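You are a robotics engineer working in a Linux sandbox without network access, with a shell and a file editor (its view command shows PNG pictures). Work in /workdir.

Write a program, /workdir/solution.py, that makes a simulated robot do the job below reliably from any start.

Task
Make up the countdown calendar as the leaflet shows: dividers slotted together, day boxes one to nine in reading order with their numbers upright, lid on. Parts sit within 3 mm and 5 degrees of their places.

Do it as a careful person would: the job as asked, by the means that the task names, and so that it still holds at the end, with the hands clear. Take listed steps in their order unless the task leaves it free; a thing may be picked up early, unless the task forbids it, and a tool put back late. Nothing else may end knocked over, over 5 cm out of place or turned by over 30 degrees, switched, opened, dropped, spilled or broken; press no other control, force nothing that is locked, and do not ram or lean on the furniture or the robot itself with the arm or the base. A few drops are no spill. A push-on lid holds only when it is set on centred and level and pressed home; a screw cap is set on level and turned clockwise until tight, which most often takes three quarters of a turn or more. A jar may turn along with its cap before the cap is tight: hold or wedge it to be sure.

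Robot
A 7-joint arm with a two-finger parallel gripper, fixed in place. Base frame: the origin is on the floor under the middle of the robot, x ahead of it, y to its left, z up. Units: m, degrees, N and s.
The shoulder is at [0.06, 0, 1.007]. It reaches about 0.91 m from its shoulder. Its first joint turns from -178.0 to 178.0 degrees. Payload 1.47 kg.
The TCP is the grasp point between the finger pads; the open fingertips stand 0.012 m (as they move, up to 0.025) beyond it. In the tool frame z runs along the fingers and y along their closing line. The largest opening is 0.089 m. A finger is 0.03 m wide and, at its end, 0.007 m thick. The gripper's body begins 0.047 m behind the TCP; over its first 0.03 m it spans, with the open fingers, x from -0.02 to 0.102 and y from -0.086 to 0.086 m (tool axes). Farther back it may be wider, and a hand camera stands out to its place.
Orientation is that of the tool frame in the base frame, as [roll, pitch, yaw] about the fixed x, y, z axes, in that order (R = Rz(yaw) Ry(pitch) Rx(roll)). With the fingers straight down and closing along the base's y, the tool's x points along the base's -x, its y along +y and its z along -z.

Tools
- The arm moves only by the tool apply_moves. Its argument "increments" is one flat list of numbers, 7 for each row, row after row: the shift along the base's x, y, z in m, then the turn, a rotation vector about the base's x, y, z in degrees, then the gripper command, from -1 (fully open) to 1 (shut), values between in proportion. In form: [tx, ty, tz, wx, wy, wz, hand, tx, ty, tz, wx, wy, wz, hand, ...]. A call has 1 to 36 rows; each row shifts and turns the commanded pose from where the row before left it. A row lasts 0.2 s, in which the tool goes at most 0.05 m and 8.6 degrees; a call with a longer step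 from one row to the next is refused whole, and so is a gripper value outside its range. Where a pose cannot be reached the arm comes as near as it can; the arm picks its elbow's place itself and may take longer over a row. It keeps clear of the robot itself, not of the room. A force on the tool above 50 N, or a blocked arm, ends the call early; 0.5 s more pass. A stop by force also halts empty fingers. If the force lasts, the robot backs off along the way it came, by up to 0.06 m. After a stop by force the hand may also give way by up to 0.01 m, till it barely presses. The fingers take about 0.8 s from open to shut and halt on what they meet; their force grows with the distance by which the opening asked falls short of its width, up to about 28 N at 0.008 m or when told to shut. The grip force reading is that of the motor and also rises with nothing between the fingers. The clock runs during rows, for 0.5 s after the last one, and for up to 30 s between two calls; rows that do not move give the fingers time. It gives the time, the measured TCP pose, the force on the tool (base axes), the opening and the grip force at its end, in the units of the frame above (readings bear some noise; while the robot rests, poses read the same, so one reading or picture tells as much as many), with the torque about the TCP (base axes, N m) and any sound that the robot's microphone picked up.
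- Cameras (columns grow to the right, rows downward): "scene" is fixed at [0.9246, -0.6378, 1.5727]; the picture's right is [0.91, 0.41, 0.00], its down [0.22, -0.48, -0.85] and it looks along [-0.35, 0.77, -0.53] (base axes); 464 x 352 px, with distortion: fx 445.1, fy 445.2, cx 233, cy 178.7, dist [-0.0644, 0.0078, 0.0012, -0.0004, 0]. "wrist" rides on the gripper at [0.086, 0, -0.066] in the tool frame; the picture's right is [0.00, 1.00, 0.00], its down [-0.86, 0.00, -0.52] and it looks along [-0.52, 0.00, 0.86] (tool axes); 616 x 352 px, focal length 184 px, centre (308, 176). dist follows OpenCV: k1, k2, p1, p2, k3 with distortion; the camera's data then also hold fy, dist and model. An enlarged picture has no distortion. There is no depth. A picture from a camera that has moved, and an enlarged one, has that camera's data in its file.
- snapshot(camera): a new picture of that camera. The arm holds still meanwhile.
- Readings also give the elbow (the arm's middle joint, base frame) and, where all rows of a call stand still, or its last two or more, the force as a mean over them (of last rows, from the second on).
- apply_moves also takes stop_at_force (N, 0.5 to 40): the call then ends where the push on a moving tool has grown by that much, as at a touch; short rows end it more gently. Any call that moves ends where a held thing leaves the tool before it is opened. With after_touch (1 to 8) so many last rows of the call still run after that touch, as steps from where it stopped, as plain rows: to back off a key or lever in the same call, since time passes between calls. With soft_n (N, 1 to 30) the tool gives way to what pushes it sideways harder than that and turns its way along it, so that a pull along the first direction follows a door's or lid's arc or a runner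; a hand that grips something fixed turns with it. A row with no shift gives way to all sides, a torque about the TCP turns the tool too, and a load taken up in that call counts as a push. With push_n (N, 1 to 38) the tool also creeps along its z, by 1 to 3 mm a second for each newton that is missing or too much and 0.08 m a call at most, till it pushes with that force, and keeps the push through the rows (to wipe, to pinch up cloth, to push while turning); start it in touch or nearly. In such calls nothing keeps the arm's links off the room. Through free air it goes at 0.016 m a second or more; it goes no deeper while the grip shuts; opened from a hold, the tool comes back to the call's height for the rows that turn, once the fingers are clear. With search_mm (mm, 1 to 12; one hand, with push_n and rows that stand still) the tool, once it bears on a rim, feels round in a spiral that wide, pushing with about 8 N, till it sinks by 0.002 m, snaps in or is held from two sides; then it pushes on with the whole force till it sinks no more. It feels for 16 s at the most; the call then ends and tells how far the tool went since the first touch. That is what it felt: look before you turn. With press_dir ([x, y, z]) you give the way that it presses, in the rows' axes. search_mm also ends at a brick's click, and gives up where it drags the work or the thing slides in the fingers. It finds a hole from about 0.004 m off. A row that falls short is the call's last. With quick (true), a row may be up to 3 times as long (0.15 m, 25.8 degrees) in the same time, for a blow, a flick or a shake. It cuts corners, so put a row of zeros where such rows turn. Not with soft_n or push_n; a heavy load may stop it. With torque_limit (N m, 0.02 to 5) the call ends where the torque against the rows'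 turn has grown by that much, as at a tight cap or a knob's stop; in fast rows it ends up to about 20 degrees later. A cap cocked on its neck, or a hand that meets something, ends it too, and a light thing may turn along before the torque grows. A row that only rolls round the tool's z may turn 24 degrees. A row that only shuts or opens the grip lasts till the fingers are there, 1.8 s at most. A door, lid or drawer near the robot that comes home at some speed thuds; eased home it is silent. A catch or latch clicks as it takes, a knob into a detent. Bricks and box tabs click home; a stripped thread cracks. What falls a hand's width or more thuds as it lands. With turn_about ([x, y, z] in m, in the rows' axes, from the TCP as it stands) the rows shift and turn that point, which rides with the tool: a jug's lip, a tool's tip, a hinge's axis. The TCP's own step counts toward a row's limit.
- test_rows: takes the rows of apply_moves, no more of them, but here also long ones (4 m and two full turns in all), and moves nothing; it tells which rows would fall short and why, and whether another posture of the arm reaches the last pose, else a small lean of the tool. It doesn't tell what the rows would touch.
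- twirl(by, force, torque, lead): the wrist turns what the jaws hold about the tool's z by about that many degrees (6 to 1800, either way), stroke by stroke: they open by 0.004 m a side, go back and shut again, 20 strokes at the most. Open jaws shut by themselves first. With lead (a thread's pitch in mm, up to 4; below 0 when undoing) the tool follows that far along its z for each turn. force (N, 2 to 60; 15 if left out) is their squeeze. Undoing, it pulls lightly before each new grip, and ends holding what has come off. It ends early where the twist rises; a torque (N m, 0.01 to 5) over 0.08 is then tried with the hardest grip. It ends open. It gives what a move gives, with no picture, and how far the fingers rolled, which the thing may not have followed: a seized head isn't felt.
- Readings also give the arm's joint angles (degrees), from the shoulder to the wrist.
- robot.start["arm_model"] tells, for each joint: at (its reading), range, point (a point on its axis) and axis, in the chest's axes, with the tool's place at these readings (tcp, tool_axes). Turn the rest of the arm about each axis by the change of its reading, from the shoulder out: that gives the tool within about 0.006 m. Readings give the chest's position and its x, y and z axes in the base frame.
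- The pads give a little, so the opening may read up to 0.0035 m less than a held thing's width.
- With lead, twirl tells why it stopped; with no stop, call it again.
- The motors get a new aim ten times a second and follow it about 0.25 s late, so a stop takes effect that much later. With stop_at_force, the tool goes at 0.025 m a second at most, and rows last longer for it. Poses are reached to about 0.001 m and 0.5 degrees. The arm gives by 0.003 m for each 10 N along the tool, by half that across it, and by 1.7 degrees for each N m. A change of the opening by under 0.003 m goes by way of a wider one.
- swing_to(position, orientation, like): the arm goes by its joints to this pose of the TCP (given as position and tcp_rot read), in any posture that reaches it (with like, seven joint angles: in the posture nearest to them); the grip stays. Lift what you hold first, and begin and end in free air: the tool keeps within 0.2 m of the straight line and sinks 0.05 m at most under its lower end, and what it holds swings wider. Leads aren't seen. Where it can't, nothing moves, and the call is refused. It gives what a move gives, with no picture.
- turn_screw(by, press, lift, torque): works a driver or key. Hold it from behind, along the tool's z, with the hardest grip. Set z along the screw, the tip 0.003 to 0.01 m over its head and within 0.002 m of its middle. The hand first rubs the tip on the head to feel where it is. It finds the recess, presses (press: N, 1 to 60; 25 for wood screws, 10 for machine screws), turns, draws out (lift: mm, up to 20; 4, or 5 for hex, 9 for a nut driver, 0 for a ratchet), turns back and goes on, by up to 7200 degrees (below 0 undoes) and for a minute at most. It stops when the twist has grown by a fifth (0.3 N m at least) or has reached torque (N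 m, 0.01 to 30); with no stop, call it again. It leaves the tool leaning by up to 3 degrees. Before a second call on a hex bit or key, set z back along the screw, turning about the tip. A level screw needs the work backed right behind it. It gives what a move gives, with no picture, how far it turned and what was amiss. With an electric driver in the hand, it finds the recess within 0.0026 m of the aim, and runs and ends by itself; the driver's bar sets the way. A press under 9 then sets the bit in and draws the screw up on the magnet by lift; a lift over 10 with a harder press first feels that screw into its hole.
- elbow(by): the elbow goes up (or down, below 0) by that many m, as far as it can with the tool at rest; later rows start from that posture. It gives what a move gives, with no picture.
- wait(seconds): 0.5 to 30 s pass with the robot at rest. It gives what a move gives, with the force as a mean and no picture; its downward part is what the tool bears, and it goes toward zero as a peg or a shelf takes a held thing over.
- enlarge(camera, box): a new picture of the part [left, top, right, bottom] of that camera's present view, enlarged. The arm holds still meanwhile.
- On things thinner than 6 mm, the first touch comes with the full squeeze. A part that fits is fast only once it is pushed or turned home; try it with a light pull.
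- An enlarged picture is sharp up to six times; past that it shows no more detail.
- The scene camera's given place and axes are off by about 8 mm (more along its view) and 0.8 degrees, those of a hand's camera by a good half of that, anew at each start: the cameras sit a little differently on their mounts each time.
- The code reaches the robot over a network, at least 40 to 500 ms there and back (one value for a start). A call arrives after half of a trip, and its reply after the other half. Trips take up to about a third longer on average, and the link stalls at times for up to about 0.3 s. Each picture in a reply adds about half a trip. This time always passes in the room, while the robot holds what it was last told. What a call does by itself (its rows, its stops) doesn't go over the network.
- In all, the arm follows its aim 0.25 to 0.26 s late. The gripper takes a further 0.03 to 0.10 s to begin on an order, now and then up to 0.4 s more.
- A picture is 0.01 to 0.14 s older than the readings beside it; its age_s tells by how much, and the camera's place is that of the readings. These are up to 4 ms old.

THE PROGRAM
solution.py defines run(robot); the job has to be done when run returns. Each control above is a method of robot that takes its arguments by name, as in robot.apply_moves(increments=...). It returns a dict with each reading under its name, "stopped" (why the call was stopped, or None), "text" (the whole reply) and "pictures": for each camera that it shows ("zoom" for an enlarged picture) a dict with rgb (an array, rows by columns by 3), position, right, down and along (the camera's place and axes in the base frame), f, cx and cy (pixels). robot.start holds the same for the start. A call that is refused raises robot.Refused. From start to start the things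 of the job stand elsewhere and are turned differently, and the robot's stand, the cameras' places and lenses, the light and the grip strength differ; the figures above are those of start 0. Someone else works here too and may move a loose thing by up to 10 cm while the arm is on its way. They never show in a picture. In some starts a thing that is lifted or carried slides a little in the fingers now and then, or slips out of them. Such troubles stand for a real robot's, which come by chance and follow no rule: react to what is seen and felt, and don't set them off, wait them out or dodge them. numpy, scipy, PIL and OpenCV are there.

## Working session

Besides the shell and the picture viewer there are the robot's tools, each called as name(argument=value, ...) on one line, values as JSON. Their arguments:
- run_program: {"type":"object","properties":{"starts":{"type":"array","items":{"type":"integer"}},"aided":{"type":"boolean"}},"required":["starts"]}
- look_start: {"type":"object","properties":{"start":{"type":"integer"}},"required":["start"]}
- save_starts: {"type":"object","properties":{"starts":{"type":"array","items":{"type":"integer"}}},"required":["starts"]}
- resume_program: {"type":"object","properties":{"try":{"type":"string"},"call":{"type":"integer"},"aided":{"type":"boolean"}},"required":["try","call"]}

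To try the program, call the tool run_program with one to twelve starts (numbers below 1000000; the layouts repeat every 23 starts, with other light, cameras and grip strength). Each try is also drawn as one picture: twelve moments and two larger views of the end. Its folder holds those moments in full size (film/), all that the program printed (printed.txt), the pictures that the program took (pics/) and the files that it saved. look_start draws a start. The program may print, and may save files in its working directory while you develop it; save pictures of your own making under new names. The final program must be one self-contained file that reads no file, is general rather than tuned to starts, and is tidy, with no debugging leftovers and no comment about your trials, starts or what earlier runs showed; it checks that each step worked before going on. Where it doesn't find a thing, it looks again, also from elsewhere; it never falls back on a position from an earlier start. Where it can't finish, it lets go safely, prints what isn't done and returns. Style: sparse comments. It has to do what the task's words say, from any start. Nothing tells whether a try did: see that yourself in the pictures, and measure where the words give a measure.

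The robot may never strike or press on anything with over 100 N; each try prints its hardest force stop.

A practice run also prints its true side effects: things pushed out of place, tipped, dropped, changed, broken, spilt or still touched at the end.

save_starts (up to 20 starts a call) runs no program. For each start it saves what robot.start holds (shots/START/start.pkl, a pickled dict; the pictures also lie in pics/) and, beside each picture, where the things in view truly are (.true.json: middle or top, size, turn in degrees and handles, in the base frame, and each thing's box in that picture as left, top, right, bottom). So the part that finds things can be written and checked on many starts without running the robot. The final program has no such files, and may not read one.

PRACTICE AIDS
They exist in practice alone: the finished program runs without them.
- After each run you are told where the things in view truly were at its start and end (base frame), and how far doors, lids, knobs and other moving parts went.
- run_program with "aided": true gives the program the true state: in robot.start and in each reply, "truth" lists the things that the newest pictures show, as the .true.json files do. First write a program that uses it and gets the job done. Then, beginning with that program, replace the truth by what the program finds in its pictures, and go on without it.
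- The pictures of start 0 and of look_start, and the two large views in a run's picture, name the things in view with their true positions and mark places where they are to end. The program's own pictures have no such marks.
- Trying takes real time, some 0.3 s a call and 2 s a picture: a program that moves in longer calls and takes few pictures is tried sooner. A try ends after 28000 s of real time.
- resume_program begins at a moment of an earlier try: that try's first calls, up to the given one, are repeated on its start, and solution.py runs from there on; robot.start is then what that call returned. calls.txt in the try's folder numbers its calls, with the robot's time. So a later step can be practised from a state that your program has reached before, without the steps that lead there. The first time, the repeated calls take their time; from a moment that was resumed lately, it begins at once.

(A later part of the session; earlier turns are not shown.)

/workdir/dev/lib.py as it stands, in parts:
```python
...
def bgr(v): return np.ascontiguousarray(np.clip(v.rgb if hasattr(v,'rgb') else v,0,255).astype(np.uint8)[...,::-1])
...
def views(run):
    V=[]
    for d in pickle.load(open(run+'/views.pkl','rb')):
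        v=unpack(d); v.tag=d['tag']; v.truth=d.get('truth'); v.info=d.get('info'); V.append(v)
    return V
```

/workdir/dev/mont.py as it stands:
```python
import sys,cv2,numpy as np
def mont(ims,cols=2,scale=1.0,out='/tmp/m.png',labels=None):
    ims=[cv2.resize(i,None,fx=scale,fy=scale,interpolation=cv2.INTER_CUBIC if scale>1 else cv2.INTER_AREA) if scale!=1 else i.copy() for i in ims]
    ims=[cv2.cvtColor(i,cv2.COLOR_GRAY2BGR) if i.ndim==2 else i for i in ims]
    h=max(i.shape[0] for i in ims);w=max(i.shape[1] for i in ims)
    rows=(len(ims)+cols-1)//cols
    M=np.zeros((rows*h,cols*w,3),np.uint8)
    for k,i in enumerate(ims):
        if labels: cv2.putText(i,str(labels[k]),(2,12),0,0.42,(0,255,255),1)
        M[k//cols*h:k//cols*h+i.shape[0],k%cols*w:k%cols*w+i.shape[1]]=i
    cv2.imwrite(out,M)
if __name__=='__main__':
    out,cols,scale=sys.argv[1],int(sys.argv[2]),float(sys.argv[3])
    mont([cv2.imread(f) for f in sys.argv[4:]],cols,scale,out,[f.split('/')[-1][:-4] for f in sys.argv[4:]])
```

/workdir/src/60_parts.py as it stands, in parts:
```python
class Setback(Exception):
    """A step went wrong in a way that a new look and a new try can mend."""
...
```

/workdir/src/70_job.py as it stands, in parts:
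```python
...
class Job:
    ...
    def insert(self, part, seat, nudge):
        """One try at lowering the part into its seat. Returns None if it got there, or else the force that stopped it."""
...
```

run_program(starts=[0,1,5,8,11,12,16,17,18,19,21,22], aided=true)

```text
start 0: the program ran to its end; ended at 1187 s after 703 calls; force stops 0; side effects: none; picture: runs/015_start0/film.png
truly, at the start (base frame, m): calendar case middle [0.428, 0.456, 0.779], turned -45.0 degrees; divider middle [0.293, 0.626, 0.771], turned -45.0 degrees; divider middle [0.35, 0.682, 0.771], turned -45.0 degrees; divider middle [0.265, 0.598, 0.771], turned -45.0 degrees; divider middle [0.322, 0.654, 0.771], turned -45.0 degrees; day box middle [0.463, 0.156, 0.769], turned 33.0 degrees; day box middle [0.067, 0.663, 0.768], turned 44.0 degrees; day box middle [0.518, 0.561, 0.77], turned 169.0 degrees; day box middle [0.149, 0.586, 0.77], turned 54.0 degrees; day box middle [0.587, 0.12, 0.77], turned 59.0 degrees; day box middle [0.35, 0.267, 0.769], turned -87.0 degrees; day box middle [0.158, 0.687, 0.77], turned 135.0 degrees; day box middle [0.581, 0.428, 0.77], turned 120.0 degrees; day box middle [0.233, 0.763, 0.77], turned 132.0 degrees; calendar lid middle [0.742, 0.294, 0.76], turned 80.0 degrees; project board middle [0.414, 0.442, 0.744], turned -45.0 degrees
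truly, at the end (base frame, m): calendar case middle [0.43, 0.457, 0.779], turned -45.0 degrees; divider middle [0.448, 0.475, 0.773], turned -45.0 degrees; divider middle [0.414, 0.439, 0.773], turned -45.0 degrees; divider middle [0.413, 0.475, 0.773], turned -135.0 degrees; divider middle [0.531, 0.269, 0.765], turned -160.0 degrees; day box middle [0.431, 0.527, 0.778], turned -45.0 degrees; day box middle [0.464, 0.492, 0.778], turned -45.0 degrees; day box middle [0.502, 0.457, 0.778], turned -45.0 degrees; day box middle [0.395, 0.494, 0.778], turned -45.0 degrees; day box middle [0.431, 0.457, 0.778], turned -45.0 degrees; day box middle [0.465, 0.422, 0.778], turned -45.0 degrees; day box middle [0.361, 0.456, 0.778], turned -45.0 degrees; day box middle [0.396, 0.421, 0.778], turned -45.0 degrees; day box middle [0.432, 0.386, 0.778], turned -45.0 degrees; calendar lid middle [0.742, 0.294, 0.76], turned 80.0 degrees; project board middle [0.414, 0.442, 0.744], turned -45.0 degrees
the grey divider does not sit right
the grey divider has to be grasped anew
no grey divider stands in the rack
no grey divider stands in the rack
no grey divider stands in the rack
no grey divider stands in the rack
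no grey divider stands in the rack
no grey divider stands in the rack
no grey divider stands in the rack
no grey divider stands in the rack
no grey divider stands in the rack
no grey divider stands in the rack
the lid cannot be reached where it lies
the lid cannot be reached where it lies
the lid cannot be reached where it lies
the lid cannot be reached where it lies
the lid cannot be reached where it lies
the lid cannot be reached where it lies

start 1: the program ran to its end; ended at 1258 s after 832 calls; force stops 0; side effects: none; picture: runs/015_start1/film.png
truly, at the start (base frame, m): calendar case middle [0.392, 0.491, 0.779], turned -45.0 degrees; divider middle [0.258, 0.661, 0.771], turned -45.0 degrees; divider middle [0.315, 0.718, 0.771], turned -45.0 degrees; divider middle [0.23, 0.633, 0.771], turned -45.0 degrees; divider middle [0.286, 0.689, 0.771], turned -45.0 degrees; day box middle [0.508, 0.146, 0.77], turned -52.0 degrees; day box middle [0.026, 0.708, 0.767], turned 151.0 degrees; day box middle [0.597, 0.119, 0.767], turned 146.0 degrees; day box middle [0.679, 0.209, 0.768], turned -115.0 degrees; day box middle [0.291, 0.396, 0.77], turned -4.0 degrees; day box middle [0.088, 0.569, 0.77], turned 30.0 degrees; day box middle [0.372, 0.284, 0.77], turned -130.0 degrees; day box middle [0.204, 0.792, 0.77], turned 177.0 degrees; calendar lid middle [0.632, 0.365, 0.76], turned -46.0 degrees
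truly, at the end (base frame, m): calendar case middle [0.393, 0.493, 0.779], turned -45.0 degrees; divider middle [0.411, 0.511, 0.773], turned -45.0 degrees; divider middle [0.376, 0.475, 0.773], turned -45.0 degrees; divider middle [0.376, 0.511, 0.773], turned -135.0 degrees; divider middle [0.412, 0.475, 0.773], turned -135.0 degrees; day box middle [0.393, 0.562, 0.778], turned -45.0 degrees; day box middle [0.429, 0.529, 0.778], turned -45.0 degrees; day box middle [0.464, 0.494, 0.778], turned -45.0 degrees; day box middle [0.357, 0.528, 0.778], turned -45.0 degrees; day box middle [0.394, 0.493, 0.778], turned -45.0 degrees; day box middle [0.428, 0.457, 0.778], turned -44.0 degrees; day box middle [0.324, 0.493, 0.778], turned -44.0 degrees; day box middle [0.357, 0.457, 0.778], turned -45.0 degrees; day box middle [0.394, 0.423, 0.778], turned -45.0 degrees; calendar lid middle [0.393, 0.493, 0.816], turned 45.0 degrees; project board middle [0.378, 0.477, 0.744], turned -45.0 degrees
the day box 9 has to be grasped anew
the lid does not sit right
the lid does not sit right
the lid has to be grasped anew

start 5: the program ran to its end; ended at 1422 s after 954 calls; force stops 0; side effects: none; picture: runs/015_start5/film.png
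truly, at the start (base frame, m): calendar case middle [0.463, 0.279, 0.779], turned -45.0 degrees; divider middle [0.329, 0.449, 0.771], turned -45.0 degrees; divider middle [0.385, 0.506, 0.771], turned -45.0 degrees; divider middle [0.301, 0.421, 0.771], turned -45.0 degrees; divider middle [0.357, 0.477, 0.771], turned -45.0 degrees; day box middle [0.542, -0.011, 0.77], turned -28.0 degrees; day box middle [0.423, 0.641, 0.762], turned 46.0 degrees; day box middle [0.613, 0.23, 0.77], turned 21.0 degrees; day box middle [0.086, 0.464, 0.769], turned -18.0 degrees; day box middle [0.626, -0.086, 0.77], turned -14.0 degrees; day box middle [0.489, 0.097, 0.77], turned 160.0 degrees; day box middle [0.33, 0.213, 0.77], turned -67.0 degrees; day box middle [0.376, 0.133, 0.77], turned -121.0 degrees; day box middle [0.204, 0.335, 0.77], turned 70.0 degrees; calendar lid middle [0.742, 0.139, 0.76], turned 34.0 degrees
truly, at the end (base frame, m): calendar case middle [0.465, 0.28, 0.779], turned -45.0 degrees; divider middle [0.637, 0.093, 0.749], turned -172.0 degrees; divider middle [0.176, 0.453, 0.765], turned -100.0 degrees; divider middle [0.447, 0.298, 0.773], turned -135.0 degrees; divider middle [0.483, 0.263, 0.773], turned -135.0 degrees; day box middle [0.466, 0.351, 0.778], turned -45.0 degrees; day box middle [0.423, 0.641, 0.762], turned 46.0 degrees; day box middle [0.536, 0.281, 0.778], turned -45.0 degrees; day box middle [0.43, 0.316, 0.778], turned -45.0 degrees; day box middle [0.465, 0.28, 0.778], turned -45.0 degrees; day box middle [0.502, 0.245, 0.778], turned -45.0 degrees; day box middle [0.396, 0.281, 0.778], turned -46.0 degrees; day box middle [0.43, 0.245, 0.778], turned -45.0 degrees; day box middle [0.465, 0.211, 0.778], turned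 -45.0 degrees; calendar lid middle [0.466, 0.28, 0.816], turned 45.0 degrees; project board middle [0.449, 0.265, 0.744], turned -45.0 degrees
the brown divider has to be grasped anew
the grasp of the brown divider failed
the grasp of the brown divider failed
the grasp of the brown divider failed
the grasp of the brown divider failed
the grasp of the brown divider failed
the grasp of the brown divider failed
the brown divider has to be grasped anew
no brown divider stands in the rack
no brown divider stands in the rack
no brown divider stands in the rack
no brown divider stands in the rack
day box 2 was not found
day box 2 was not found
day box 2 was not found
day box 2 was not found
day box 2 was not found
day box 2 was not found

start 8: the program ran to its end; ended at 1191 s after 791 calls; force stops 0; side effects: none; picture: runs/015_start8/film.png
truly, at the start (base frame, m): calendar case middle [0.286, 0.456, 0.779], turned -45.0 degrees; divider middle [0.152, 0.626, 0.771], turned -45.0 degrees; divider middle [0.209, 0.682, 0.771], turned -45.0 degrees; divider middle [0.124, 0.598, 0.771], turned -45.0 degrees; divider middle [0.18, 0.654, 0.771], turned -45.0 degrees; day box middle [0.421, 0.337, 0.77], turned 62.0 degrees; day box middle [0.018, 0.68, 0.77], turned -63.0 degrees; day box middle [0.349, 0.609, 0.768], turned -178.0 degrees; day box middle [0.305, 0.281, 0.77], turned -84.0 degrees; day box middle [0.484, 0.113, 0.77], turned -173.0 degrees; day box middle [0.473, 0.238, 0.77], turned -141.0 degrees; day box middle [0.04, 0.472, 0.77], turned -16.0 degrees; day box middle [0.383, 0.218, 0.77], turned 25.0 degrees; day box middle [0.083, 0.774, 0.77], turned -6.0 degrees; calendar lid middle [0.586, 0.305, 0.76], turned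 129.0 degrees; card stand middle [0.166, 0.64, 0.758], turned -45.0 degrees
truly, at the end (base frame, m): calendar case middle [0.285, 0.455, 0.779], turned -45.0 degrees; divider middle [0.303, 0.473, 0.773], turned -45.0 degrees; divider middle [0.268, 0.438, 0.773], turned -45.0 degrees; divider middle [0.268, 0.473, 0.773], turned -135.0 degrees; divider middle [0.015, 0.58, 0.765], turned -80.0 degrees; day box middle [0.285, 0.525, 0.778], turned -45.0 degrees; day box middle [0.32, 0.491, 0.778], turned -44.0 degrees; day box middle [0.356, 0.456, 0.778], turned -45.0 degrees; day box middle [0.249, 0.49, 0.778], turned -45.0 degrees; day box middle [0.285, 0.456, 0.778], turned -45.0 degrees; day box middle [0.321, 0.419, 0.778], turned -44.0 degrees; day box middle [0.216, 0.455, 0.778], turned -45.0 degrees; day box middle [0.251, 0.42, 0.778], turned -45.0 degrees; day box middle [0.284, 0.386, 0.778], turned -44.0 degrees; calendar lid middle [0.286, 0.455, 0.816], turned -135.0 degrees; project board middle [0.272, 0.442, 0.744], turned -45.0 degrees
the grey divider does not sit right
the grey divider has to be grasped anew
no grey divider stands in the rack
no grey divider stands in the rack
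no grey divider stands in the rack
no grey divider stands in the rack
no grey divider stands in the rack
no grey divider stands in the rack
no grey divider stands in the rack
no grey divider stands in the rack
no grey divider stands in the rack
no grey divider stands in the rack
the day box 9 has to be grasped anew
the lid does not sit right
the lid does not sit right

start 11: the program ran to its end; ended at 1322 s after 769 calls; force stops 0; side effects: none; picture: runs/015_start11/film.png
truly, at the start (base frame, m): calendar case middle [0.332, 0.397, 0.779], turned 126.0 degrees; divider middle [0.258, 0.587, 0.771], turned -44.0 degrees; divider middle [0.314, 0.644, 0.771], turned -44.0 degrees; divider middle [0.23, 0.558, 0.771], turned -44.0 degrees; divider middle [0.286, 0.616, 0.771], turned -44.0 degrees; day box middle [0.403, 0.148, 0.769], turned 4.0 degrees; day box middle [0.171, 0.684, 0.77], turned 49.0 degrees; day box middle [0.453, 0.54, 0.77], turned 146.0 degrees; day box middle [0.502, 0.333, 0.77], turned 37.0 degrees; day box middle [0.499, 0.117, 0.77], turned -131.0 degrees; day box middle [0.584, 0.403, 0.77], turned 71.0 degrees; day box middle [0.077, 0.508, 0.77], turned 69.0 degrees; day box middle [0.594, 0.096, 0.77], turned 174.0 degrees; day box middle [0.124, 0.77, 0.762], turned -75.0 degrees; calendar lid middle [0.713, 0.218, 0.76], turned -83.0 degrees; project board middle [0.38, 0.404, 0.744], turned -44.0 degrees
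truly, at the end (base frame, m): calendar case middle [0.327, 0.394, 0.779], turned 125.0 degrees; divider middle [0.306, 0.379, 0.773], turned -55.0 degrees; divider middle [0.347, 0.408, 0.773], turned -55.0 degrees; divider middle [0.341, 0.374, 0.773], turned -145.0 degrees; divider middle [0.562, 0.216, 0.765], turned -158.0 degrees; day box middle [0.314, 0.324, 0.778], turned 125.0 degrees; day box middle [0.286, 0.366, 0.778], turned 125.0 degrees; day box middle [0.257, 0.407, 0.778], turned 125.0 degrees; day box middle [0.356, 0.353, 0.778], turned 125.0 degrees; day box middle [0.327, 0.394, 0.778], turned 125.0 degrees; day box middle [0.297, 0.435, 0.778], turned 124.0 degrees; day box middle [0.395, 0.382, 0.778], turned 124.0 degrees; day box middle [0.368, 0.423, 0.778], turned 124.0 degrees; day box middle [0.34, 0.464, 0.778], turned 124.0 degrees; calendar lid middle [0.327, 0.395, 0.816], turned -55.0 degrees; project board middle [0.38, 0.404, 0.744], turned -44.0 degrees
the grey divider does not sit right
the grey divider has to be grasped anew
no grey divider stands in the rack
no grey divider stands in the rack
no grey divider stands in the rack
no grey divider stands in the rack
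no grey divider stands in the rack
no grey divider stands in the rack
no grey divider stands in the rack
no grey divider stands in the rack
no grey divider stands in the rack
no grey divider stands in the rack
the day box 1 has to be grasped anew
the day box 5 slipped out of the fingers
the grasp of the day box 9 failed

start 12: the program ran to its end; ended at 1109 s after 740 calls; force stops 0; side effects: none; picture: runs/015_start12/film.png
truly, at the start (base frame, m): calendar case middle [0.364, 0.466, 0.779], turned 142.0 degrees; divider middle [0.258, 0.661, 0.771], turned -45.0 degrees; divider middle [0.315, 0.718, 0.771], turned -45.0 degrees; divider middle [0.23, 0.633, 0.771], turned -45.0 degrees; divider middle [0.286, 0.689, 0.771], turned -45.0 degrees; day box middle [0.467, 0.247, 0.77], turned -38.0 degrees; day box middle [0.016, 0.647, 0.77], turned 134.0 degrees; day box middle [0.431, 0.318, 0.77], turned 81.0 degrees; day box middle [0.183, 0.479, 0.77], turned -164.0 degrees; day box middle [0.612, 0.369, 0.77], turned -141.0 degrees; day box middle [0.478, 0.638, 0.767], turned -118.0 degrees; day box middle [0.083, 0.549, 0.77], turned 18.0 degrees; day box middle [0.607, 0.473, 0.77], turned -46.0 degrees; day box middle [0.11, 0.655, 0.77], turned -90.0 degrees; calendar lid middle [0.653, 0.242, 0.76], turned -134.0 degrees; card stand middle [0.272, 0.675, 0.758], turned -45.0 degrees
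truly, at the end (base frame, m): calendar case middle [0.361, 0.46, 0.779], turned 141.0 degrees; divider middle [0.357, 0.388, 0.811], turned -53.0 degrees; divider middle [0.346, 0.441, 0.773], turned -39.0 degrees; divider middle [0.522, 0.345, 0.765], turned -140.0 degrees; divider middle [0.38, 0.445, 0.773], turned -129.0 degrees; day box middle [0.367, 0.391, 0.778], turned 141.0 degrees; day box middle [0.33, 0.422, 0.778], turned 141.0 degrees; day box middle [0.292, 0.452, 0.778], turned 141.0 degrees; day box middle [0.401, 0.428, 0.778], turned 141.0 degrees; day box middle [0.361, 0.461, 0.778], turned 141.0 degrees; day box middle [0.323, 0.492, 0.778], turned 141.0 degrees; day box middle [0.43, 0.469, 0.778], turned 141.0 degrees; day box middle [0.393, 0.5, 0.778], turned 140.0 degrees; day box middle [0.354, 0.53, 0.778], turned 142.0 degrees; calendar lid middle [0.362, 0.46, 0.816], turned -39.0 degrees; project board middle [0.378, 0.477, 0.744], turned -45.0 degrees
the brown divider has to be grasped anew
no brown divider stands in the rack
no brown divider stands in the rack
no brown divider stands in the rack
no brown divider stands in the rack
no brown divider stands in the rack
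no brown divider stands in the rack
the grey divider has to be grasped anew
no grey divider stands in the rack
no grey divider stands in the rack
no grey divider stands in the rack
no grey divider stands in the rack
no grey divider stands in the rack
no grey divider stands in the rack

start 16: the program ran to its end; ended at 978 s after 592 calls; force stops 0; side effects: none; picture: runs/015_start16/film.png
truly, at the start (base frame, m): calendar case middle [0.39, 0.429, 0.779], turned 27.0 degrees; divider middle [0.223, 0.555, 0.771], turned -45.0 degrees; divider middle [0.279, 0.612, 0.771], turned -45.0 degrees; divider middle [0.194, 0.527, 0.771], turned -45.0 degrees; divider middle [0.251, 0.583, 0.771], turned -45.0 degrees; day box middle [0.457, 0.148, 0.77], turned 66.0 degrees; day box middle [0.006, 0.494, 0.77], turned -98.0 degrees; day box middle [0.496, 0.058, 0.77], turned 23.0 degrees; day box middle [0.165, 0.325, 0.77], turned 113.0 degrees; day box middle [0.261, 0.271, 0.77], turned -81.0 degrees; day box middle [0.57, 0.395, 0.767], turned -35.0 degrees; day box middle [0.044, 0.666, 0.766], turned -21.0 degrees; day box middle [0.448, 0.24, 0.77], turned 72.0 degrees; day box middle [0.141, 0.681, 0.77], turned -177.0 degrees; calendar lid middle [0.683, 0.235, 0.76], turned 75.0 degrees
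truly, at the end (base frame, m): calendar case middle [0.388, 0.431, 0.779], turned 28.0 degrees; divider middle [0.376, 0.453, 0.773], turned -152.0 degrees; divider middle [0.399, 0.409, 0.773], turned -152.0 degrees; divider middle [0.365, 0.419, 0.773], turned -62.0 degrees; divider middle [0.41, 0.443, 0.773], turned -62.0 degrees; day box middle [0.32, 0.451, 0.778], turned 28.0 degrees; day box middle [0.364, 0.476, 0.778], turned 28.0 degrees; day box middle [0.408, 0.5, 0.778], turned 28.0 degrees; day box middle [0.344, 0.408, 0.778], turned 28.0 degrees; day box middle [0.387, 0.43, 0.778], turned 28.0 degrees; day box middle [0.432, 0.454, 0.778], turned 28.0 degrees; day box middle [0.367, 0.364, 0.778], turned 28.0 degrees; day box middle [0.41, 0.387, 0.778], turned 28.0 degrees; day box middle [0.455, 0.411, 0.778], turned 28.0 degrees; calendar lid middle [0.387, 0.432, 0.816], turned -152.0 degrees; project board middle [0.343, 0.371, 0.744], turned -45.0 degrees
the day box 6 has to be grasped anew

start 17: the program ran to its end; ended at 1249 s after 709 calls; force stops 0; side effects: none; picture: runs/015_start17/film.png
truly, at the start (base frame, m): calendar case middle [0.534, 0.209, 0.779], turned -45.0 degrees; divider middle [0.4, 0.378, 0.771], turned -45.0 degrees; divider middle [0.456, 0.435, 0.771], turned -45.0 degrees; divider middle [0.371, 0.35, 0.771], turned -45.0 degrees; divider middle [0.428, 0.407, 0.771], turned -45.0 degrees; day box middle [0.389, 0.089, 0.769], turned -97.0 degrees; day box middle [0.364, 0.518, 0.77], turned 178.0 degrees; day box middle [0.733, 0.197, 0.77], turned 33.0 degrees; day box middle [0.571, 0.391, 0.768], turned -117.0 degrees; day box middle [0.686, -0.184, 0.77], turned 66.0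 degrees; day box middle [0.679, 0.274, 0.769], turned 34.0 degrees; day box middle [0.212, 0.407, 0.77], turned -92.0 degrees; day box middle [0.465, 0.044, 0.77], turned -36.0 degrees; day box middle [0.247, 0.508, 0.767], turned -91.0 degrees; calendar lid middle [0.798, 0.038, 0.76], turned 149.0 degrees; card stand middle [0.414, 0.392, 0.758], turned -45.0 degrees
truly, at the end (base frame, m): calendar case middle [0.535, 0.211, 0.779], turned -45.0 degrees; divider middle [0.553, 0.229, 0.773], turned 135.0 degrees; divider middle [0.518, 0.194, 0.773], turned 136.0 degrees; divider middle [0.518, 0.229, 0.773], turned -135.0 degrees; divider middle [0.621, -0.01, 0.749], turned 180.0 degrees; day box middle [0.535, 0.281, 0.778], turned -45.0 degrees; day box middle [0.57, 0.246, 0.778], turned -45.0 degrees; day box middle [0.605, 0.212, 0.778], turned -45.0 degrees; day box middle [0.499, 0.246, 0.778], turned -45.0 degrees; day box middle [0.536, 0.213, 0.778], turned -44.0 degrees; day box middle [0.572, 0.176, 0.778], turned -45.0 degrees; day box middle [0.463, 0.211, 0.778], turned -45.0 degrees; day box middle [0.5, 0.175, 0.778], turned -45.0 degrees; day box middle [0.536, 0.143, 0.778], turned -44.0 degrees; calendar lid middle [0.535, 0.212, 0.816], turned 135.0 degrees; project board middle [0.52, 0.195, 0.744], turned -45.0 degrees
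the brown divider slipped out of the fingers
a move was stopped: stopped in row 1: the held thing left the tool; the commanded pose is now the measured one
the grey divider does not sit right
no grey divider stands in the rack
the grey divider has to be grasped anew
no grey divider stands in the rack
no grey divider stands in the rack
no grey divider stands in the rack
no grey divider stands in the rack
no grey divider stands in the rack
no grey divider stands in the rack
no grey divider stands in the rack
no grey divider stands in the rack
no grey divider stands in the rack

start 18: the program ran to its end; ended at 1262 s after 825 calls; force stops 0; side effects: none; picture: runs/015_start18/film.png
truly, at the start (base frame, m): calendar case middle [0.353, 0.567, 0.779], turned -39.0 degrees; divider middle [0.186, 0.663, 0.771], turned -44.0 degrees; divider middle [0.242, 0.72, 0.771], turned -44.0 degrees; divider middle [0.158, 0.634, 0.771], turned -44.0 degrees; divider middle [0.214, 0.691, 0.771], turned -44.0 degrees; day box middle [0.481, 0.42, 0.77], turned 176.0 degrees; day box middle [-0.011, 0.592, 0.77], turned -176.0 degrees; day box middle [0.415, 0.367, 0.77], turned -176.0 degrees; day box middle [0.03, 0.511, 0.768], turned -59.0 degrees; day box middle [0.294, 0.356, 0.77], turned 48.0 degrees; day box middle [0.167, 0.407, 0.77], turned -70.0 degrees; day box middle [0.001, 0.701, 0.77], turned 41.0 degrees; day box middle [0.506, 0.137, 0.77], turned 93.0 degrees; day box middle [0.116, 0.471, 0.77], turned 18.0 degrees; calendar lid middle [0.633, 0.309, 0.76], turned -83.0 degrees; project board middle [0.309, 0.48, 0.744], turned -44.0 degrees
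truly, at the end (base frame, m): calendar case middle [0.354, 0.568, 0.779], turned -40.0 degrees; divider middle [0.371, 0.588, 0.773], turned -39.0 degrees; divider middle [0.338, 0.549, 0.773], turned -40.0 degrees; divider middle [0.336, 0.584, 0.773], turned -130.0 degrees; divider middle [0.489, 0.255, 0.765], turned -140.0 degrees; day box middle [0.347, 0.639, 0.778], turned -40.0 degrees; day box middle [0.386, 0.608, 0.778], turned -39.0 degrees; day box middle [0.425, 0.575, 0.778], turned -40.0 degrees; day box middle [0.316, 0.601, 0.778], turned -40.0 degrees; day box middle [0.356, 0.568, 0.778], turned -40.0 degrees; day box middle [0.393, 0.535, 0.778], turned -39.0 degrees; day box middle [0.285, 0.561, 0.778], turned -40.0 degrees; day box middle [0.322, 0.529, 0.778], turned -39.0 degrees; day box middle [0.361, 0.497, 0.778], turned -39.0 degrees; calendar lid middle [0.355, 0.568, 0.816], turned -40.0 degrees; leaflet middle [0.479, 0.782, 0.873], turned -42.0 degrees
the grey divider does not sit right
the grey divider has to be grasped anew
no grey divider stands in the rack
no grey divider stands in the rack
no grey divider stands in the rack
no grey divider stands in the rack
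no grey divider stands in the rack
no grey divider stands in the rack
no grey divider stands in the rack
no grey divider stands in the rack
no grey divider stands in the rack
no grey divider stands in the rack
the day box 8 has to be grasped anew
the lid is no longer where it was seen

start 19: the program ran to its end; ended at 1014 s after 677 calls; force stops 0; side effects: none; picture: runs/015_start19/film.png
truly, at the start (base frame, m): calendar case middle [0.38, 0.391, 0.779], turned -131.0 degrees; divider middle [0.293, 0.626, 0.771], turned -45.0 degrees; divider middle [0.35, 0.682, 0.771], turned -45.0 degrees; divider middle [0.265, 0.598, 0.771], turned -45.0 degrees; divider middle [0.322, 0.654, 0.771], turned -45.0 degrees; day box middle [0.511, 0.199, 0.77], turned 87.0 degrees; day box middle [0.211, 0.422, 0.77], turned 69.0 degrees; day box middle [0.472, 0.489, 0.77], turned 104.0 degrees; day box middle [0.072, 0.666, 0.769], turned -163.0 degrees; day box middle [0.533, 0.076, 0.768], turned -126.0 degrees; day box middle [0.528, 0.327, 0.77], turned -28.0 degrees; day box middle [0.16, 0.684, 0.77], turned 43.0 degrees; day box middle [0.44, 0.245, 0.77], turned -120.0 degrees; day box middle [0.241, 0.762, 0.77], turned -82.0 degrees; calendar lid middle [0.72, 0.28, 0.76], turned -73.0 degrees; card stand middle [0.308, 0.64, 0.758], turned -45.0 degrees
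truly, at the end (base frame, m): calendar case middle [0.379, 0.392, 0.779], turned -131.0 degrees; divider middle [0.398, 0.376, 0.773], turned -131.0 degrees; divider middle [0.36, 0.408, 0.773], turned -131.0 degrees; divider middle [0.395, 0.411, 0.773], turned -40.0 degrees; divider middle [0.201, 0.535, 0.765], turned -100.0 degrees; day box middle [0.449, 0.398, 0.778], turned -131.0 degrees; day box middle [0.417, 0.36, 0.778], turned -130.0 degrees; day box middle [0.383, 0.322, 0.778], turned -131.0 degrees; day box middle [0.412, 0.43, 0.778], turned -131.0 degrees; day box middle [0.378, 0.392, 0.778], turned -131.0 degrees; day box middle [0.345, 0.353, 0.778], turned -131.0 degrees; day box middle [0.374, 0.461, 0.778], turned -130.0 degrees; day box middle [0.34, 0.425, 0.778], turned -131.0 degrees; day box middle [0.309, 0.386, 0.778], turned -131.0 degrees; calendar lid middle [0.379, 0.391, 0.816], turned -40.0 degrees; project board middle [0.414, 0.442, 0.744], turned -45.0 degrees
the grey divider does not sit right
the grey divider has to be grasped anew
no grey divider stands in the rack
no grey divider stands in the rack
no grey divider stands in the rack
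no grey divider stands in the rack
no grey divider stands in the rack
no grey divider stands in the rack
no grey divider stands in the rack
no grey divider stands in the rack
no grey divider stands in the rack
no grey divider stands in the rack
the day box 9 has to be grasped anew

start 21: the program ran to its end; ended at 935 s after 627 calls; force stops 0; side effects: none; picture: runs/015_start21/film.png
truly, at the start (base frame, m): calendar case middle [0.564, 0.115, 0.779], turned 7.0 degrees; divider middle [0.55, 0.335, 0.771], turned -90.0 degrees; divider middle [0.63, 0.335, 0.771], turned -90.0 degrees; divider middle [0.51, 0.335, 0.771], turned -90.0 degrees; divider middle [0.59, 0.335, 0.771], turned -90.0 degrees; day box middle [0.478, -0.026, 0.77], turned 87.0 degrees; day box middle [0.488, 0.527, 0.768], turned -55.0 degrees; day box middle [0.375, 0.133, 0.77], turned -140.0 degrees; day box middle [0.596, 0.528, 0.768], turned 29.0 degrees; day box middle [0.362, -0.255, 0.77], turned -29.0 degrees; day box middle [0.452, -0.124, 0.77], turned -51.0 degrees; day box middle [0.452, 0.269, 0.77], turned 88.0 degrees; day box middle [0.351, 0.036, 0.77], turned -53.0 degrees; day box middle [0.383, 0.495, 0.77], turned 15.0 degrees; calendar lid middle [0.6, -0.193, 0.76], turned 158.0 degrees
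truly, at the end (base frame, m): calendar case middle [0.564, 0.115, 0.779], turned 7.0 degrees; divider middle [0.561, 0.141, 0.773], turned -173.0 degrees; divider middle [0.566, 0.091, 0.773], turned -173.0 degrees; divider middle [0.538, 0.113, 0.773], turned -83.0 degrees; divider middle [0.588, 0.119, 0.773], turned -83.0 degrees; day box middle [0.508, 0.159, 0.778], turned 7.0 degrees; day box middle [0.558, 0.165, 0.778], turned 7.0 degrees; day box middle [0.609, 0.171, 0.778], turned 7.0 degrees; day box middle [0.514, 0.11, 0.778], turned 7.0 degrees; day box middle [0.564, 0.115, 0.778], turned 7.0 degrees; day box middle [0.614, 0.12, 0.778], turned 6.0 degrees; day box middle [0.519, 0.059, 0.778], turned 7.0 degrees; day box middle [0.57, 0.065, 0.778], turned 7.0 degrees; day box middle [0.62, 0.07, 0.778], turned 7.0 degrees; calendar lid middle [0.563, 0.115, 0.816], turned -173.0 degrees; project board middle [0.505, 0.12, 0.744], turned -90.0 degrees
the day box 4 has to be grasped anew

start 22: the program ran to its end; ended at 1381 s after 853 calls; force stops 0; side effects: calendar lid is still touched; picture: runs/015_start22/film.png
truly, at the start (base frame, m): calendar case middle [0.439, 0.402, 0.779], turned -44.0 degrees; divider middle [0.302, 0.569, 0.771], turned -44.0 degrees; divider middle [0.357, 0.627, 0.771], turned -44.0 degrees; divider middle [0.274, 0.54, 0.771], turned -44.0 degrees; divider middle [0.33, 0.598, 0.771], turned -44.0 degrees; day box middle [0.319, 0.336, 0.77], turned -11.0 degrees; day box middle [0.264, 0.729, 0.77], turned 82.0 degrees; day box middle [0.507, 0.161, 0.77], turned 119.0 degrees; day box middle [0.176, 0.391, 0.769], turned 157.0 degrees; day box middle [0.361, 0.208, 0.768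], turned 160.0 degrees; day box middle [0.468, 0.554, 0.77], turned -124.0 degrees; day box middle [0.141, 0.691, 0.766], turned 141.0 degrees; day box middle [0.594, 0.073, 0.77], turned 122.0 degrees; day box middle [0.199, 0.657, 0.77], turned 137.0 degrees; calendar lid middle [0.759, 0.217, 0.76], turned -170.0 degrees; project board middle [0.425, 0.387, 0.744], turned -44.0 degrees
truly, at the end (base frame, m): calendar case middle [0.441, 0.403, 0.779], turned -44.0 degrees; divider middle [0.458, 0.421, 0.773], turned -44.0 degrees; divider middle [0.424, 0.385, 0.773], turned -43.0 degrees; divider middle [0.423, 0.42, 0.773], turned -134.0 degrees; divider middle [0.585, 0.257, 0.765], turned -159.0 degrees; day box middle [0.44, 0.474, 0.778], turned -43.0 degrees; day box middle [0.475, 0.44, 0.778], turned -44.0 degrees; day box middle [0.511, 0.405, 0.778], turned -44.0 degrees; day box middle [0.404, 0.438, 0.778], turned -44.0 degrees; day box middle [0.441, 0.403, 0.778], turned -44.0 degrees; day box middle [0.477, 0.368, 0.778], turned -44.0 degrees; day box middle [0.37, 0.401, 0.778], turned -44.0 degrees; day box middle [0.406, 0.367, 0.778], turned -43.0 degrees; day box middle [0.443, 0.333, 0.778], turned -44.0 degrees; calendar lid middle [0.514, 0.211, 0.913], turned -118.0 degrees; project board middle [0.425, 0.387, 0.744], turned -44.0 degrees
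the grey divider does not sit right
the grey divider has to be grasped anew
no grey divider stands in the rack
no grey divider stands in the rack
no grey divider stands in the rack
no grey divider stands in the rack
no grey divider stands in the rack
no grey divider stands in the rack
no grey divider stands in the rack
no grey divider stands in the rack
no grey divider stands in the rack
no grey divider stands in the rack
the lid does not sit right
```

```bash
cd /workdir; cat > dev/lg.sh <<'E'
# lg.sh run part-regex : log sections, without repeats
awk -v pat="$2" '/^==/{on=($0~pat)} on' runs/$1/log.txt | grep -v -e 'RAISED Setback(.no ' -e 'look_over' | awk '!(/find_rack/ && seen[$NF $(NF-1) $(NF-2) $(NF-3)]++)' | sed 's/P(/(/; s/^ *//' | cut -c1-${3:-130}
E
sh dev/lg.sh 015_start0 grey; echo; sh dev/lg.sh 015_start5 brown | grep -v -e choose -e locate | head -48
```

```text
== grey divider call 88 view 22 t 156
find_rack (310.1 642.1 787.9 y-45.5 t0.0) (grey None grey None)
locate (267.3 600.0 787.9 y-45.5 t0.0) ERR [-0.7 0.0 -0.1] yaw -0.5 tilt 0.0/0 sup 0.99 V22
choose_grasp (0.0 0.0 11.5 y0.0 t0.0)
confirm (268.0 600.6 787.9 y-45.2 t0.0) ERR [-0.0 0.6 -0.1] yaw -0.2 tilt 0.0/0 sup 0.99 0.98 V23
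pick (-0.7 0.0 11.3 y-0.0 t0.1) open 1.9
in_hand change [-0.2 0.0 0.0] [-0.0 -0.4 0.0] ERR [0.3 -0.2 0.3] yaw -0.1 tilt 0.5/0 sup 0.98 0.91 V26
lower bears: part (-24.2 -0.8 -20.3 y-90.0 t0.4) F [-0.2 0.3 1.9]
insert in nudge [0.0 0.0 0.0] off seat (0.8 0.8 -0.3 y-0.0 t0.4)
seated False ERR [0.2 1.6 -0.1] yaw -0.1 tilt 0.0/0 sup 0.97 V27
find_rack (310.5 643.1 787.9 y-46.0 t0.0) (None None grey None)
locate (324.9 657.0 787.9 y-46.0 t0.0) ERR [-0.1 -0.0 -0.1] yaw -1.0 tilt 0.0/0 sup 0.97 V28
choose_grasp (2.2 0.0 11.4 y0.0 t5.0)
confirm (325.0 657.1 787.9 y-45.5 t0.0) ERR [-0.0 0.1 -0.1] yaw -0.5 tilt 0.0/0 sup 1.00 0.99 V29
pick (1.4 -0.0 12.2 y-0.0 t4.7) open 2.2
in_hand change [0.0 -0.0 -0.5] [0.0 -0.0 -0.0] ERR [0.5 -0.3 -0.0] yaw -0.0 tilt 0.6/1 sup 0.99 0.90 V32
lower bears: part (-25.3 1.1 14.2 y-89.9 t0.2) F [-0.8 -1.1 3.4]
insert CAUGHT nudge [0.0 0.0 0.0] off seat (-1.1 -0.3 34.2 y0.1 t0.2)
caught_side [1.0 0.0 0.0]
lower bears: part (-24.7 1.4 14.2 y-89.9 t0.2) F [-0.6 -0.5 2.4]
insert CAUGHT nudge [0.0 0.8 0.0] off seat (-1.4 0.3 34.2 y0.1 t0.2)
caught_side [-1.0 0.0 0.0]
lower bears: part (-25.5 -0.7 14.3 y-89.9 t0.2) F [-0.1 -0.2 2.3]
insert CAUGHT nudge [0.0 0.0 0.0] off seat (0.7 -0.5 34.3 y0.1 t0.2)
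caught_side [1.0 0.0 0.0]
in_hand change [0.0 0.0 0.0] [0.0 -0.0 -0.0] ERR [0.5 0.2 -0.0] yaw -0.0 tilt 0.3/0 sup 0.90 0.96 V35
lower bears: part (-24.5 0.2 14.5 y-90.0 t0.2) F [-0.4 0.0 2.1]
insert CAUGHT nudge [0.0 0.0 0.0] off seat (-0.2 0.5 34.5 y0.0 t0.2)
caught_side [-1.0 0.0 0.0]
lower bears: part (-24.4 -1.2 14.8 y-90.0 t0.2) F [-0.1 0.2 2.3]
insert CAUGHT nudge [-0.0 -0.8 0.0] off seat (1.2 0.6 34.8 y0.0 t0.2)
caught_side [1.0 0.0 0.0]
lower bears: part (-25.3 1.0 14.5 y-90.0 t0.2) F [-0.2 -0.2 2.1]
insert CAUGHT nudge [0.0 0.0 0.0] off seat (-1.0 -0.3 34.5 y0.0 t0.2)
caught_side [1.0 0.0 0.0]
in_hand change [0.0 0.0 0.0] [0.0 -0.0 -0.0] ERR [0.5 -0.1 0.6] yaw -0.0 tilt 0.3/0 sup 0.96 0.96 V38
lower bears: part (-25.1 0.2 14.2 y-90.0 t0.3) F [-0.4 -0.4 2.1]
insert CAUGHT nudge [0.0 0.0 0.0] off seat (-0.2 -0.1 34.2 y0.0 t0.3)
caught_side [-1.0 0.0 0.0]
lower bears: part (-24.9 -1.2 14.3 y-90.1 t0.3) F [-0.0 0.5 2.0]
insert CAUGHT nudge [-0.0 -0.8 0.0] off seat (1.2 0.1 34.3 y-0.1 t0.3)
caught_side [1.0 0.0 0.0]
lower bears: part (-25.0 0.7 14.2 y-89.9 t0.1) F [-0.3 -0.2 1.7]
insert CAUGHT nudge [0.0 0.0 0.0] off seat (-0.7 0.0 34.2 y0.1 t0.1)
caught_side [-1.0 0.0 0.0]
lower bears: part (205.3 -59.5 -27.7 y-114.9 t0.1) F [-0.3 -0.1 1.4]
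put_aside done
find_rack (315.1 661.4 787.9 y-136.0 t0.0) (None brown brown brown)
find_rack (316.0 662.6 787.9 y44.0 t0.0) (brown brown brown None)
XX FAILED grey divider
== grey divider call 284 view 46 t 459
XX FAILED grey divider

== brown divider call 20 view 10 t 39.3
find_rack (359.9 445.8 787.6 y-45.0 t0.0) (grey brown None brown)
confirm (347.0 431.4 787.6 y-45.0 t0.0) ERR [18.0 -17.6 -0.4] yaw -0.0 tilt 0.0/0 sup 0.97 0.91 V11
pick (0.6 -0.0 12.1 y-0.0 t0.0) open 2.1
in_hand change [0.0 0.0 0.0] [0.0 0.0 0.0] ERR [-17.8 17.7 0.9] yaw -0.3 tilt 0.1/2 sup 0.91 0.95 V13
lower bears: part (-0.2 24.2 35.1 y-179.7 t0.1) F [-0.1 0.6 2.6]
insert CAUGHT nudge [0.0 0.0 0.0] off seat (0.2 0.8 55.1 y0.3 t0.1)
caught_side [-1.0 0.0 0.0]
lower bears: part (-0.5 25.0 34.5 y179.9 t0.4) F [-0.3 0.6 1.7]
insert CAUGHT nudge [-0.8 0.0 0.0] off seat (0.5 -0.0 54.5 y-0.1 t0.4)
caught_side [-1.0 0.0 0.0]
lower bears: part (-2.8 25.2 34.1 y-179.9 t0.2) F [0.1 0.2 1.4]
insert CAUGHT nudge [-1.6 0.0 0.0] off seat (2.8 -0.2 54.1 y0.1 t0.2)
caught_side [-1.0 0.0 0.0]
in_hand change [0.0 0.0 0.0] [0.0 0.0 0.0] ERR [-17.8 17.6 0.0] yaw 0.1 tilt 0.4/0 sup 0.95 0.95 V15
lower bears: part (-0.3 25.3 34.2 y-179.9 t0.2) F [-0.4 0.1 2.0]
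insert CAUGHT nudge [0.0 0.0 0.0] off seat (0.3 -0.3 54.2 y0.1 t0.2)
caught_side [-1.0 0.0 0.0]
lower bears: part (-0.2 25.2 34.4 y179.9 t0.2) F [-0.3 -0.3 2.8]
insert CAUGHT nudge [-0.8 0.0 0.0] off seat (0.2 -0.2 54.4 y-0.1 t0.2)
caught_side [-1.0 0.0 0.0]
lower bears: part (-1.8 25.5 33.8 y179.9 t0.3) F [-0.1 -0.1 2.0]
insert CAUGHT nudge [-1.6 0.0 0.0] off seat (1.8 -0.5 53.8 y-0.1 t0.3)
caught_side [-1.0 0.0 0.0]
in_hand change [0.0 0.0 0.0] [0.0 0.0 0.0] ERR [-17.4 18.3 0.4] yaw -0.1 tilt 0.2/0 sup 0.95 0.96 V17
lower bears: part (0.3 25.1 32.9 y-179.9 t0.6) F [-0.2 0.5 1.9]
insert CAUGHT nudge [0.0 0.0 0.0] off seat (-0.3 -0.1 52.9 y0.1 t0.6)
caught_side [-1.0 0.0 0.0]
lower bears: part (-0.8 24.5 33.2 y-180.0 t0.2) F [-0.3 0.0 1.9]
insert CAUGHT nudge [-0.8 0.0 0.0] off seat (0.8 0.5 53.2 y0.0 t0.2)
caught_side [-1.0 0.0 0.0]
lower bears: part (-1.2 25.4 32.3 y-180.0 t0.6) F [-0.2 0.2 1.7]
insert CAUGHT nudge [-1.6 0.0 0.0] off seat (1.2 -0.4 52.3 y0.0 t0.6)
caught_side [-1.0 0.0 0.0]
lower bears: part (214.4 -13.6 -16.4 y-115.1 t0.1) F [0.0 -0.1 1.3]
put_aside done
find_rack (342.9 462.7 787.6 y-45.0 t0.0) (grey None grey brown)
confirm (384.6 504.1 787.6 y-43.4 t0.0) ERR [-0.4 -0.9 -0.4] yaw 1.6 tilt 0.0/0 sup 0.68 0.68 V22
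pick RAISED Setback('the grasp of the brown divider failed')
confirm (385.6 505.3 787.6 y-45.1 t0.0) ERR [0.6 0.3 -0.4] yaw -0.1 tilt 0.0/0 sup 0.69 0.71 V24
pick RAISED Setback('the grasp of the brown divider failed')
confirm (384.8 504.6 787.6 y-43.5 t0.0) ERR [-0.2 -0.4 -0.4] yaw 1.5 tilt 0.0/0 sup 0.76 0.74 V26
pick RAISED Setback('the grasp of the brown divider failed')
confirm (384.7 504.5 787.6 y-43.6 t0.0) ERR [-0.3 -0.5 -0.4] yaw 1.4 tilt 0.0/0 sup 0.70 0.74 V28
pick RAISED Setback('the grasp of the brown divider failed')
confirm (384.8 504.2 787.6 y-43.5 t0.0) ERR [-0.2 -0.8 -0.4] yaw 1.5 tilt 0.0/0 sup 0.72 0.76 V30
pick RAISED Setback('the grasp of the brown divider failed')
XX FAILED brown divider
```

```bash
cd /workdir && cat > /tmp/a.py <<'E'
import sys,time; sys.path.insert(0,'/workdir/dev')
exec(open('/workdir/dev/lib.py').read())
ims=[]
for run,idx in (('015_start0',[27]),('015_start5',[10,11,21,22])):
    V=views('runs/'+run)
    for i in idx: ims.append(bgr(V[i]))
V=views('runs/015_start12'); ims.append(bgr(V[10]))
mont(ims,2)
E
python3 /tmp/a.py; sh dev/lg.sh 015_start12 divider | grep -v -e caught_side -e 'insert CAUGHT' | head -50
```

```text
== brown divider call 26 view 13 t 61.2
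find_rack (272.2 675.3 787.9 y-45.0 t0.0) (grey brown grey brown)
locate (258.1 661.2 787.9 y-45.0 t0.0) ERR [0.1 0.2 -0.1] yaw -0.0 tilt 0.0/0 sup 0.83 V13
choose_grasp (0.0 0.0 11.5 y0.0 t0.0)
confirm (256.6 662.5 787.9 y-44.9 t0.0) ERR [-1.4 1.5 -0.1] yaw 0.1 tilt 0.0/0 sup 0.96 0.95 V14
pick (-1.1 0.0 11.7 y-0.0 t0.0) open 1.9
in_hand change [2.6 -0.0 -1.0] [-0.0 -1.0 -0.0] ERR [-3.2 2.6 1.2] yaw 0.3 tilt 1.0/0 sup 0.95 0.90 V17
lower bears: part (-0.1 24.4 35.6 y-179.7 t0.5) F [-0.3 0.1 1.8]
lower bears: part (1.2 24.6 35.6 y179.8 t0.5) F [-0.5 -0.0 2.1]
lower bears: part (1.5 24.1 36.5 y-179.8 t0.0) F [-0.1 -0.1 2.1]
in_hand change [-0.0 0.0 0.0] [0.0 -0.0 -0.0] ERR [-3.7 2.9 0.7] yaw 0.2 tilt 0.3/1 sup 0.90 0.94 V20
lower bears: part (-0.2 25.6 37.0 y179.7 t0.3) F [0.6 0.0 2.6]
lower bears: part (0.4 25.0 35.8 y-179.8 t0.4) F [-0.4 0.3 1.8]
lower bears: part (1.5 24.2 36.2 y-179.9 t0.3) F [-0.1 0.4 1.9]
in_hand change [0.2 -0.0 -0.5] [-0.0 -0.0 -0.0] ERR [-3.7 2.2 1.1] yaw -0.4 tilt 0.2/1 sup 0.94 0.83 V23
lower bears: part (0.2 24.5 36.8 y180.0 t0.2) F [0.3 -0.3 1.8]
lower bears: part (0.4 25.2 36.6 y180.0 t0.2) F [-0.4 0.1 1.9]
lower bears: part (1.1 25.1 36.4 y-179.8 t0.2) F [0.0 -0.1 2.8]
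lower bears: part (-228.2 10.6 7.0 y78.3 t0.6) F [0.2 0.5 1.6]
lower bears: part (-292.4 22.5 -21.9 y58.8 t0.1) F [0.0 -0.1 2.1]
put_aside done
find_rack (271.2 675.0 787.9 y-45.0 t0.0) (grey None grey brown)
locate (313.6 717.4 787.9 y-45.0 t0.0) ERR [-1.4 -0.6 -0.1] yaw -0.0 tilt 0.0/0 sup 0.83 V27
choose_grasp (10.8 -0.6 9.1 y0.9 t25.3)
confirm (314.4 717.5 787.9 y-45.0 t0.0) ERR [-0.6 -0.5 -0.1] yaw 0.0 tilt 0.0/0 sup 0.94 0.94 V28
pick (11.3 -0.0 8.9 y0.0 t25.1) open 2.1
in_hand change [0.2 0.0 0.1] [0.0 -0.0 -0.0] ERR [0.2 0.1 -0.4] yaw 0.3 tilt 0.1/0 sup 0.94 0.96 V30
lower bears: part (-0.1 24.6 -20.1 y179.8 t0.1) F [-0.2 -0.7 2.6]
insert in nudge [0.0 0.0 0.0] off seat (0.1 0.4 -0.1 y-0.2 t0.1)
seated True ERR [-0.2 -0.7 -0.0] yaw 0.5 tilt 0.0/0 sup 1.00 V31
== brown divider call 188 view 32 t 284
find_rack (273.3 676.4 787.9 y-44.5 t0.0) (grey None grey None)
XX FAILED brown divider
== grey divider call 201 view 38 t 306
locate (231.7 634.0 787.9 y-44.5 t0.0) ERR [0.7 -0.0 -0.1] yaw 0.5 tilt 0.0/0 sup 1.00 V38
choose_grasp (0.0 0.0 11.5 y0.0 t0.0)
confirm (229.6 635.2 787.9 y-44.8 t0.0) ERR [-1.4 1.2 -0.1] yaw 0.2 tilt 0.0/0 sup 1.00 0.98 V39
pick (0.3 -0.0 11.1 y0.0 t0.0) open 2.1
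in_hand change [-0.2 -0.0 -0.0] [-0.0 3.2 0.0] ERR [1.7 2.0 0.2] yaw 0.5 tilt 3.4/0 sup 0.98 0.85 V42
lower bears: part (-25.5 0.1 29.1 y90.1 t0.2) F [0.8 0.5 1.9]
lower bears: part (-24.9 -0.8 29.3 y90.1 t0.2) F [-0.3 -0.1 2.9]
lower bears: part (-25.2 -2.1 28.9 y89.6 t0.1) F [-0.7 1.2 2.6]
in_hand change [-1.2 -0.0 0.1] [-0.0 0.4 0.0] ERR [1.6 2.0 0.5] yaw -0.3 tilt 0.5/4 sup 0.85 0.83 V45
lower bears: part (-25.1 -1.1 27.4 y89.7 t0.4) F [-0.9 0.1 2.2]
lower bears: part (-24.4 -1.2 27.8 y90.2 t0.1) F [0.8 -0.7 2.5]
lower bears: part (-25.6 -1.5 27.7 y90.2 t0.2) F [0.2 0.5 1.9]
in_hand change [-0.0 -0.0 -0.0] [0.0 -0.0 -0.0] ERR [0.9 2.0 -0.1] yaw 0.2 tilt 0.3/4 sup 0.83 0.86 V48
lower bears: part (-24.9 0.5 27.5 y90.2 t0.2) F [-0.0 0.3 2.2]
lower bears: part (-25.7 -0.8 27.0 y90.1 t0.4) F [0.3 0.3 2.0]
lower bears: part (-25.7 -2.1 26.7 y90.2 t0.4) F [0.4 0.3 2.1]
```

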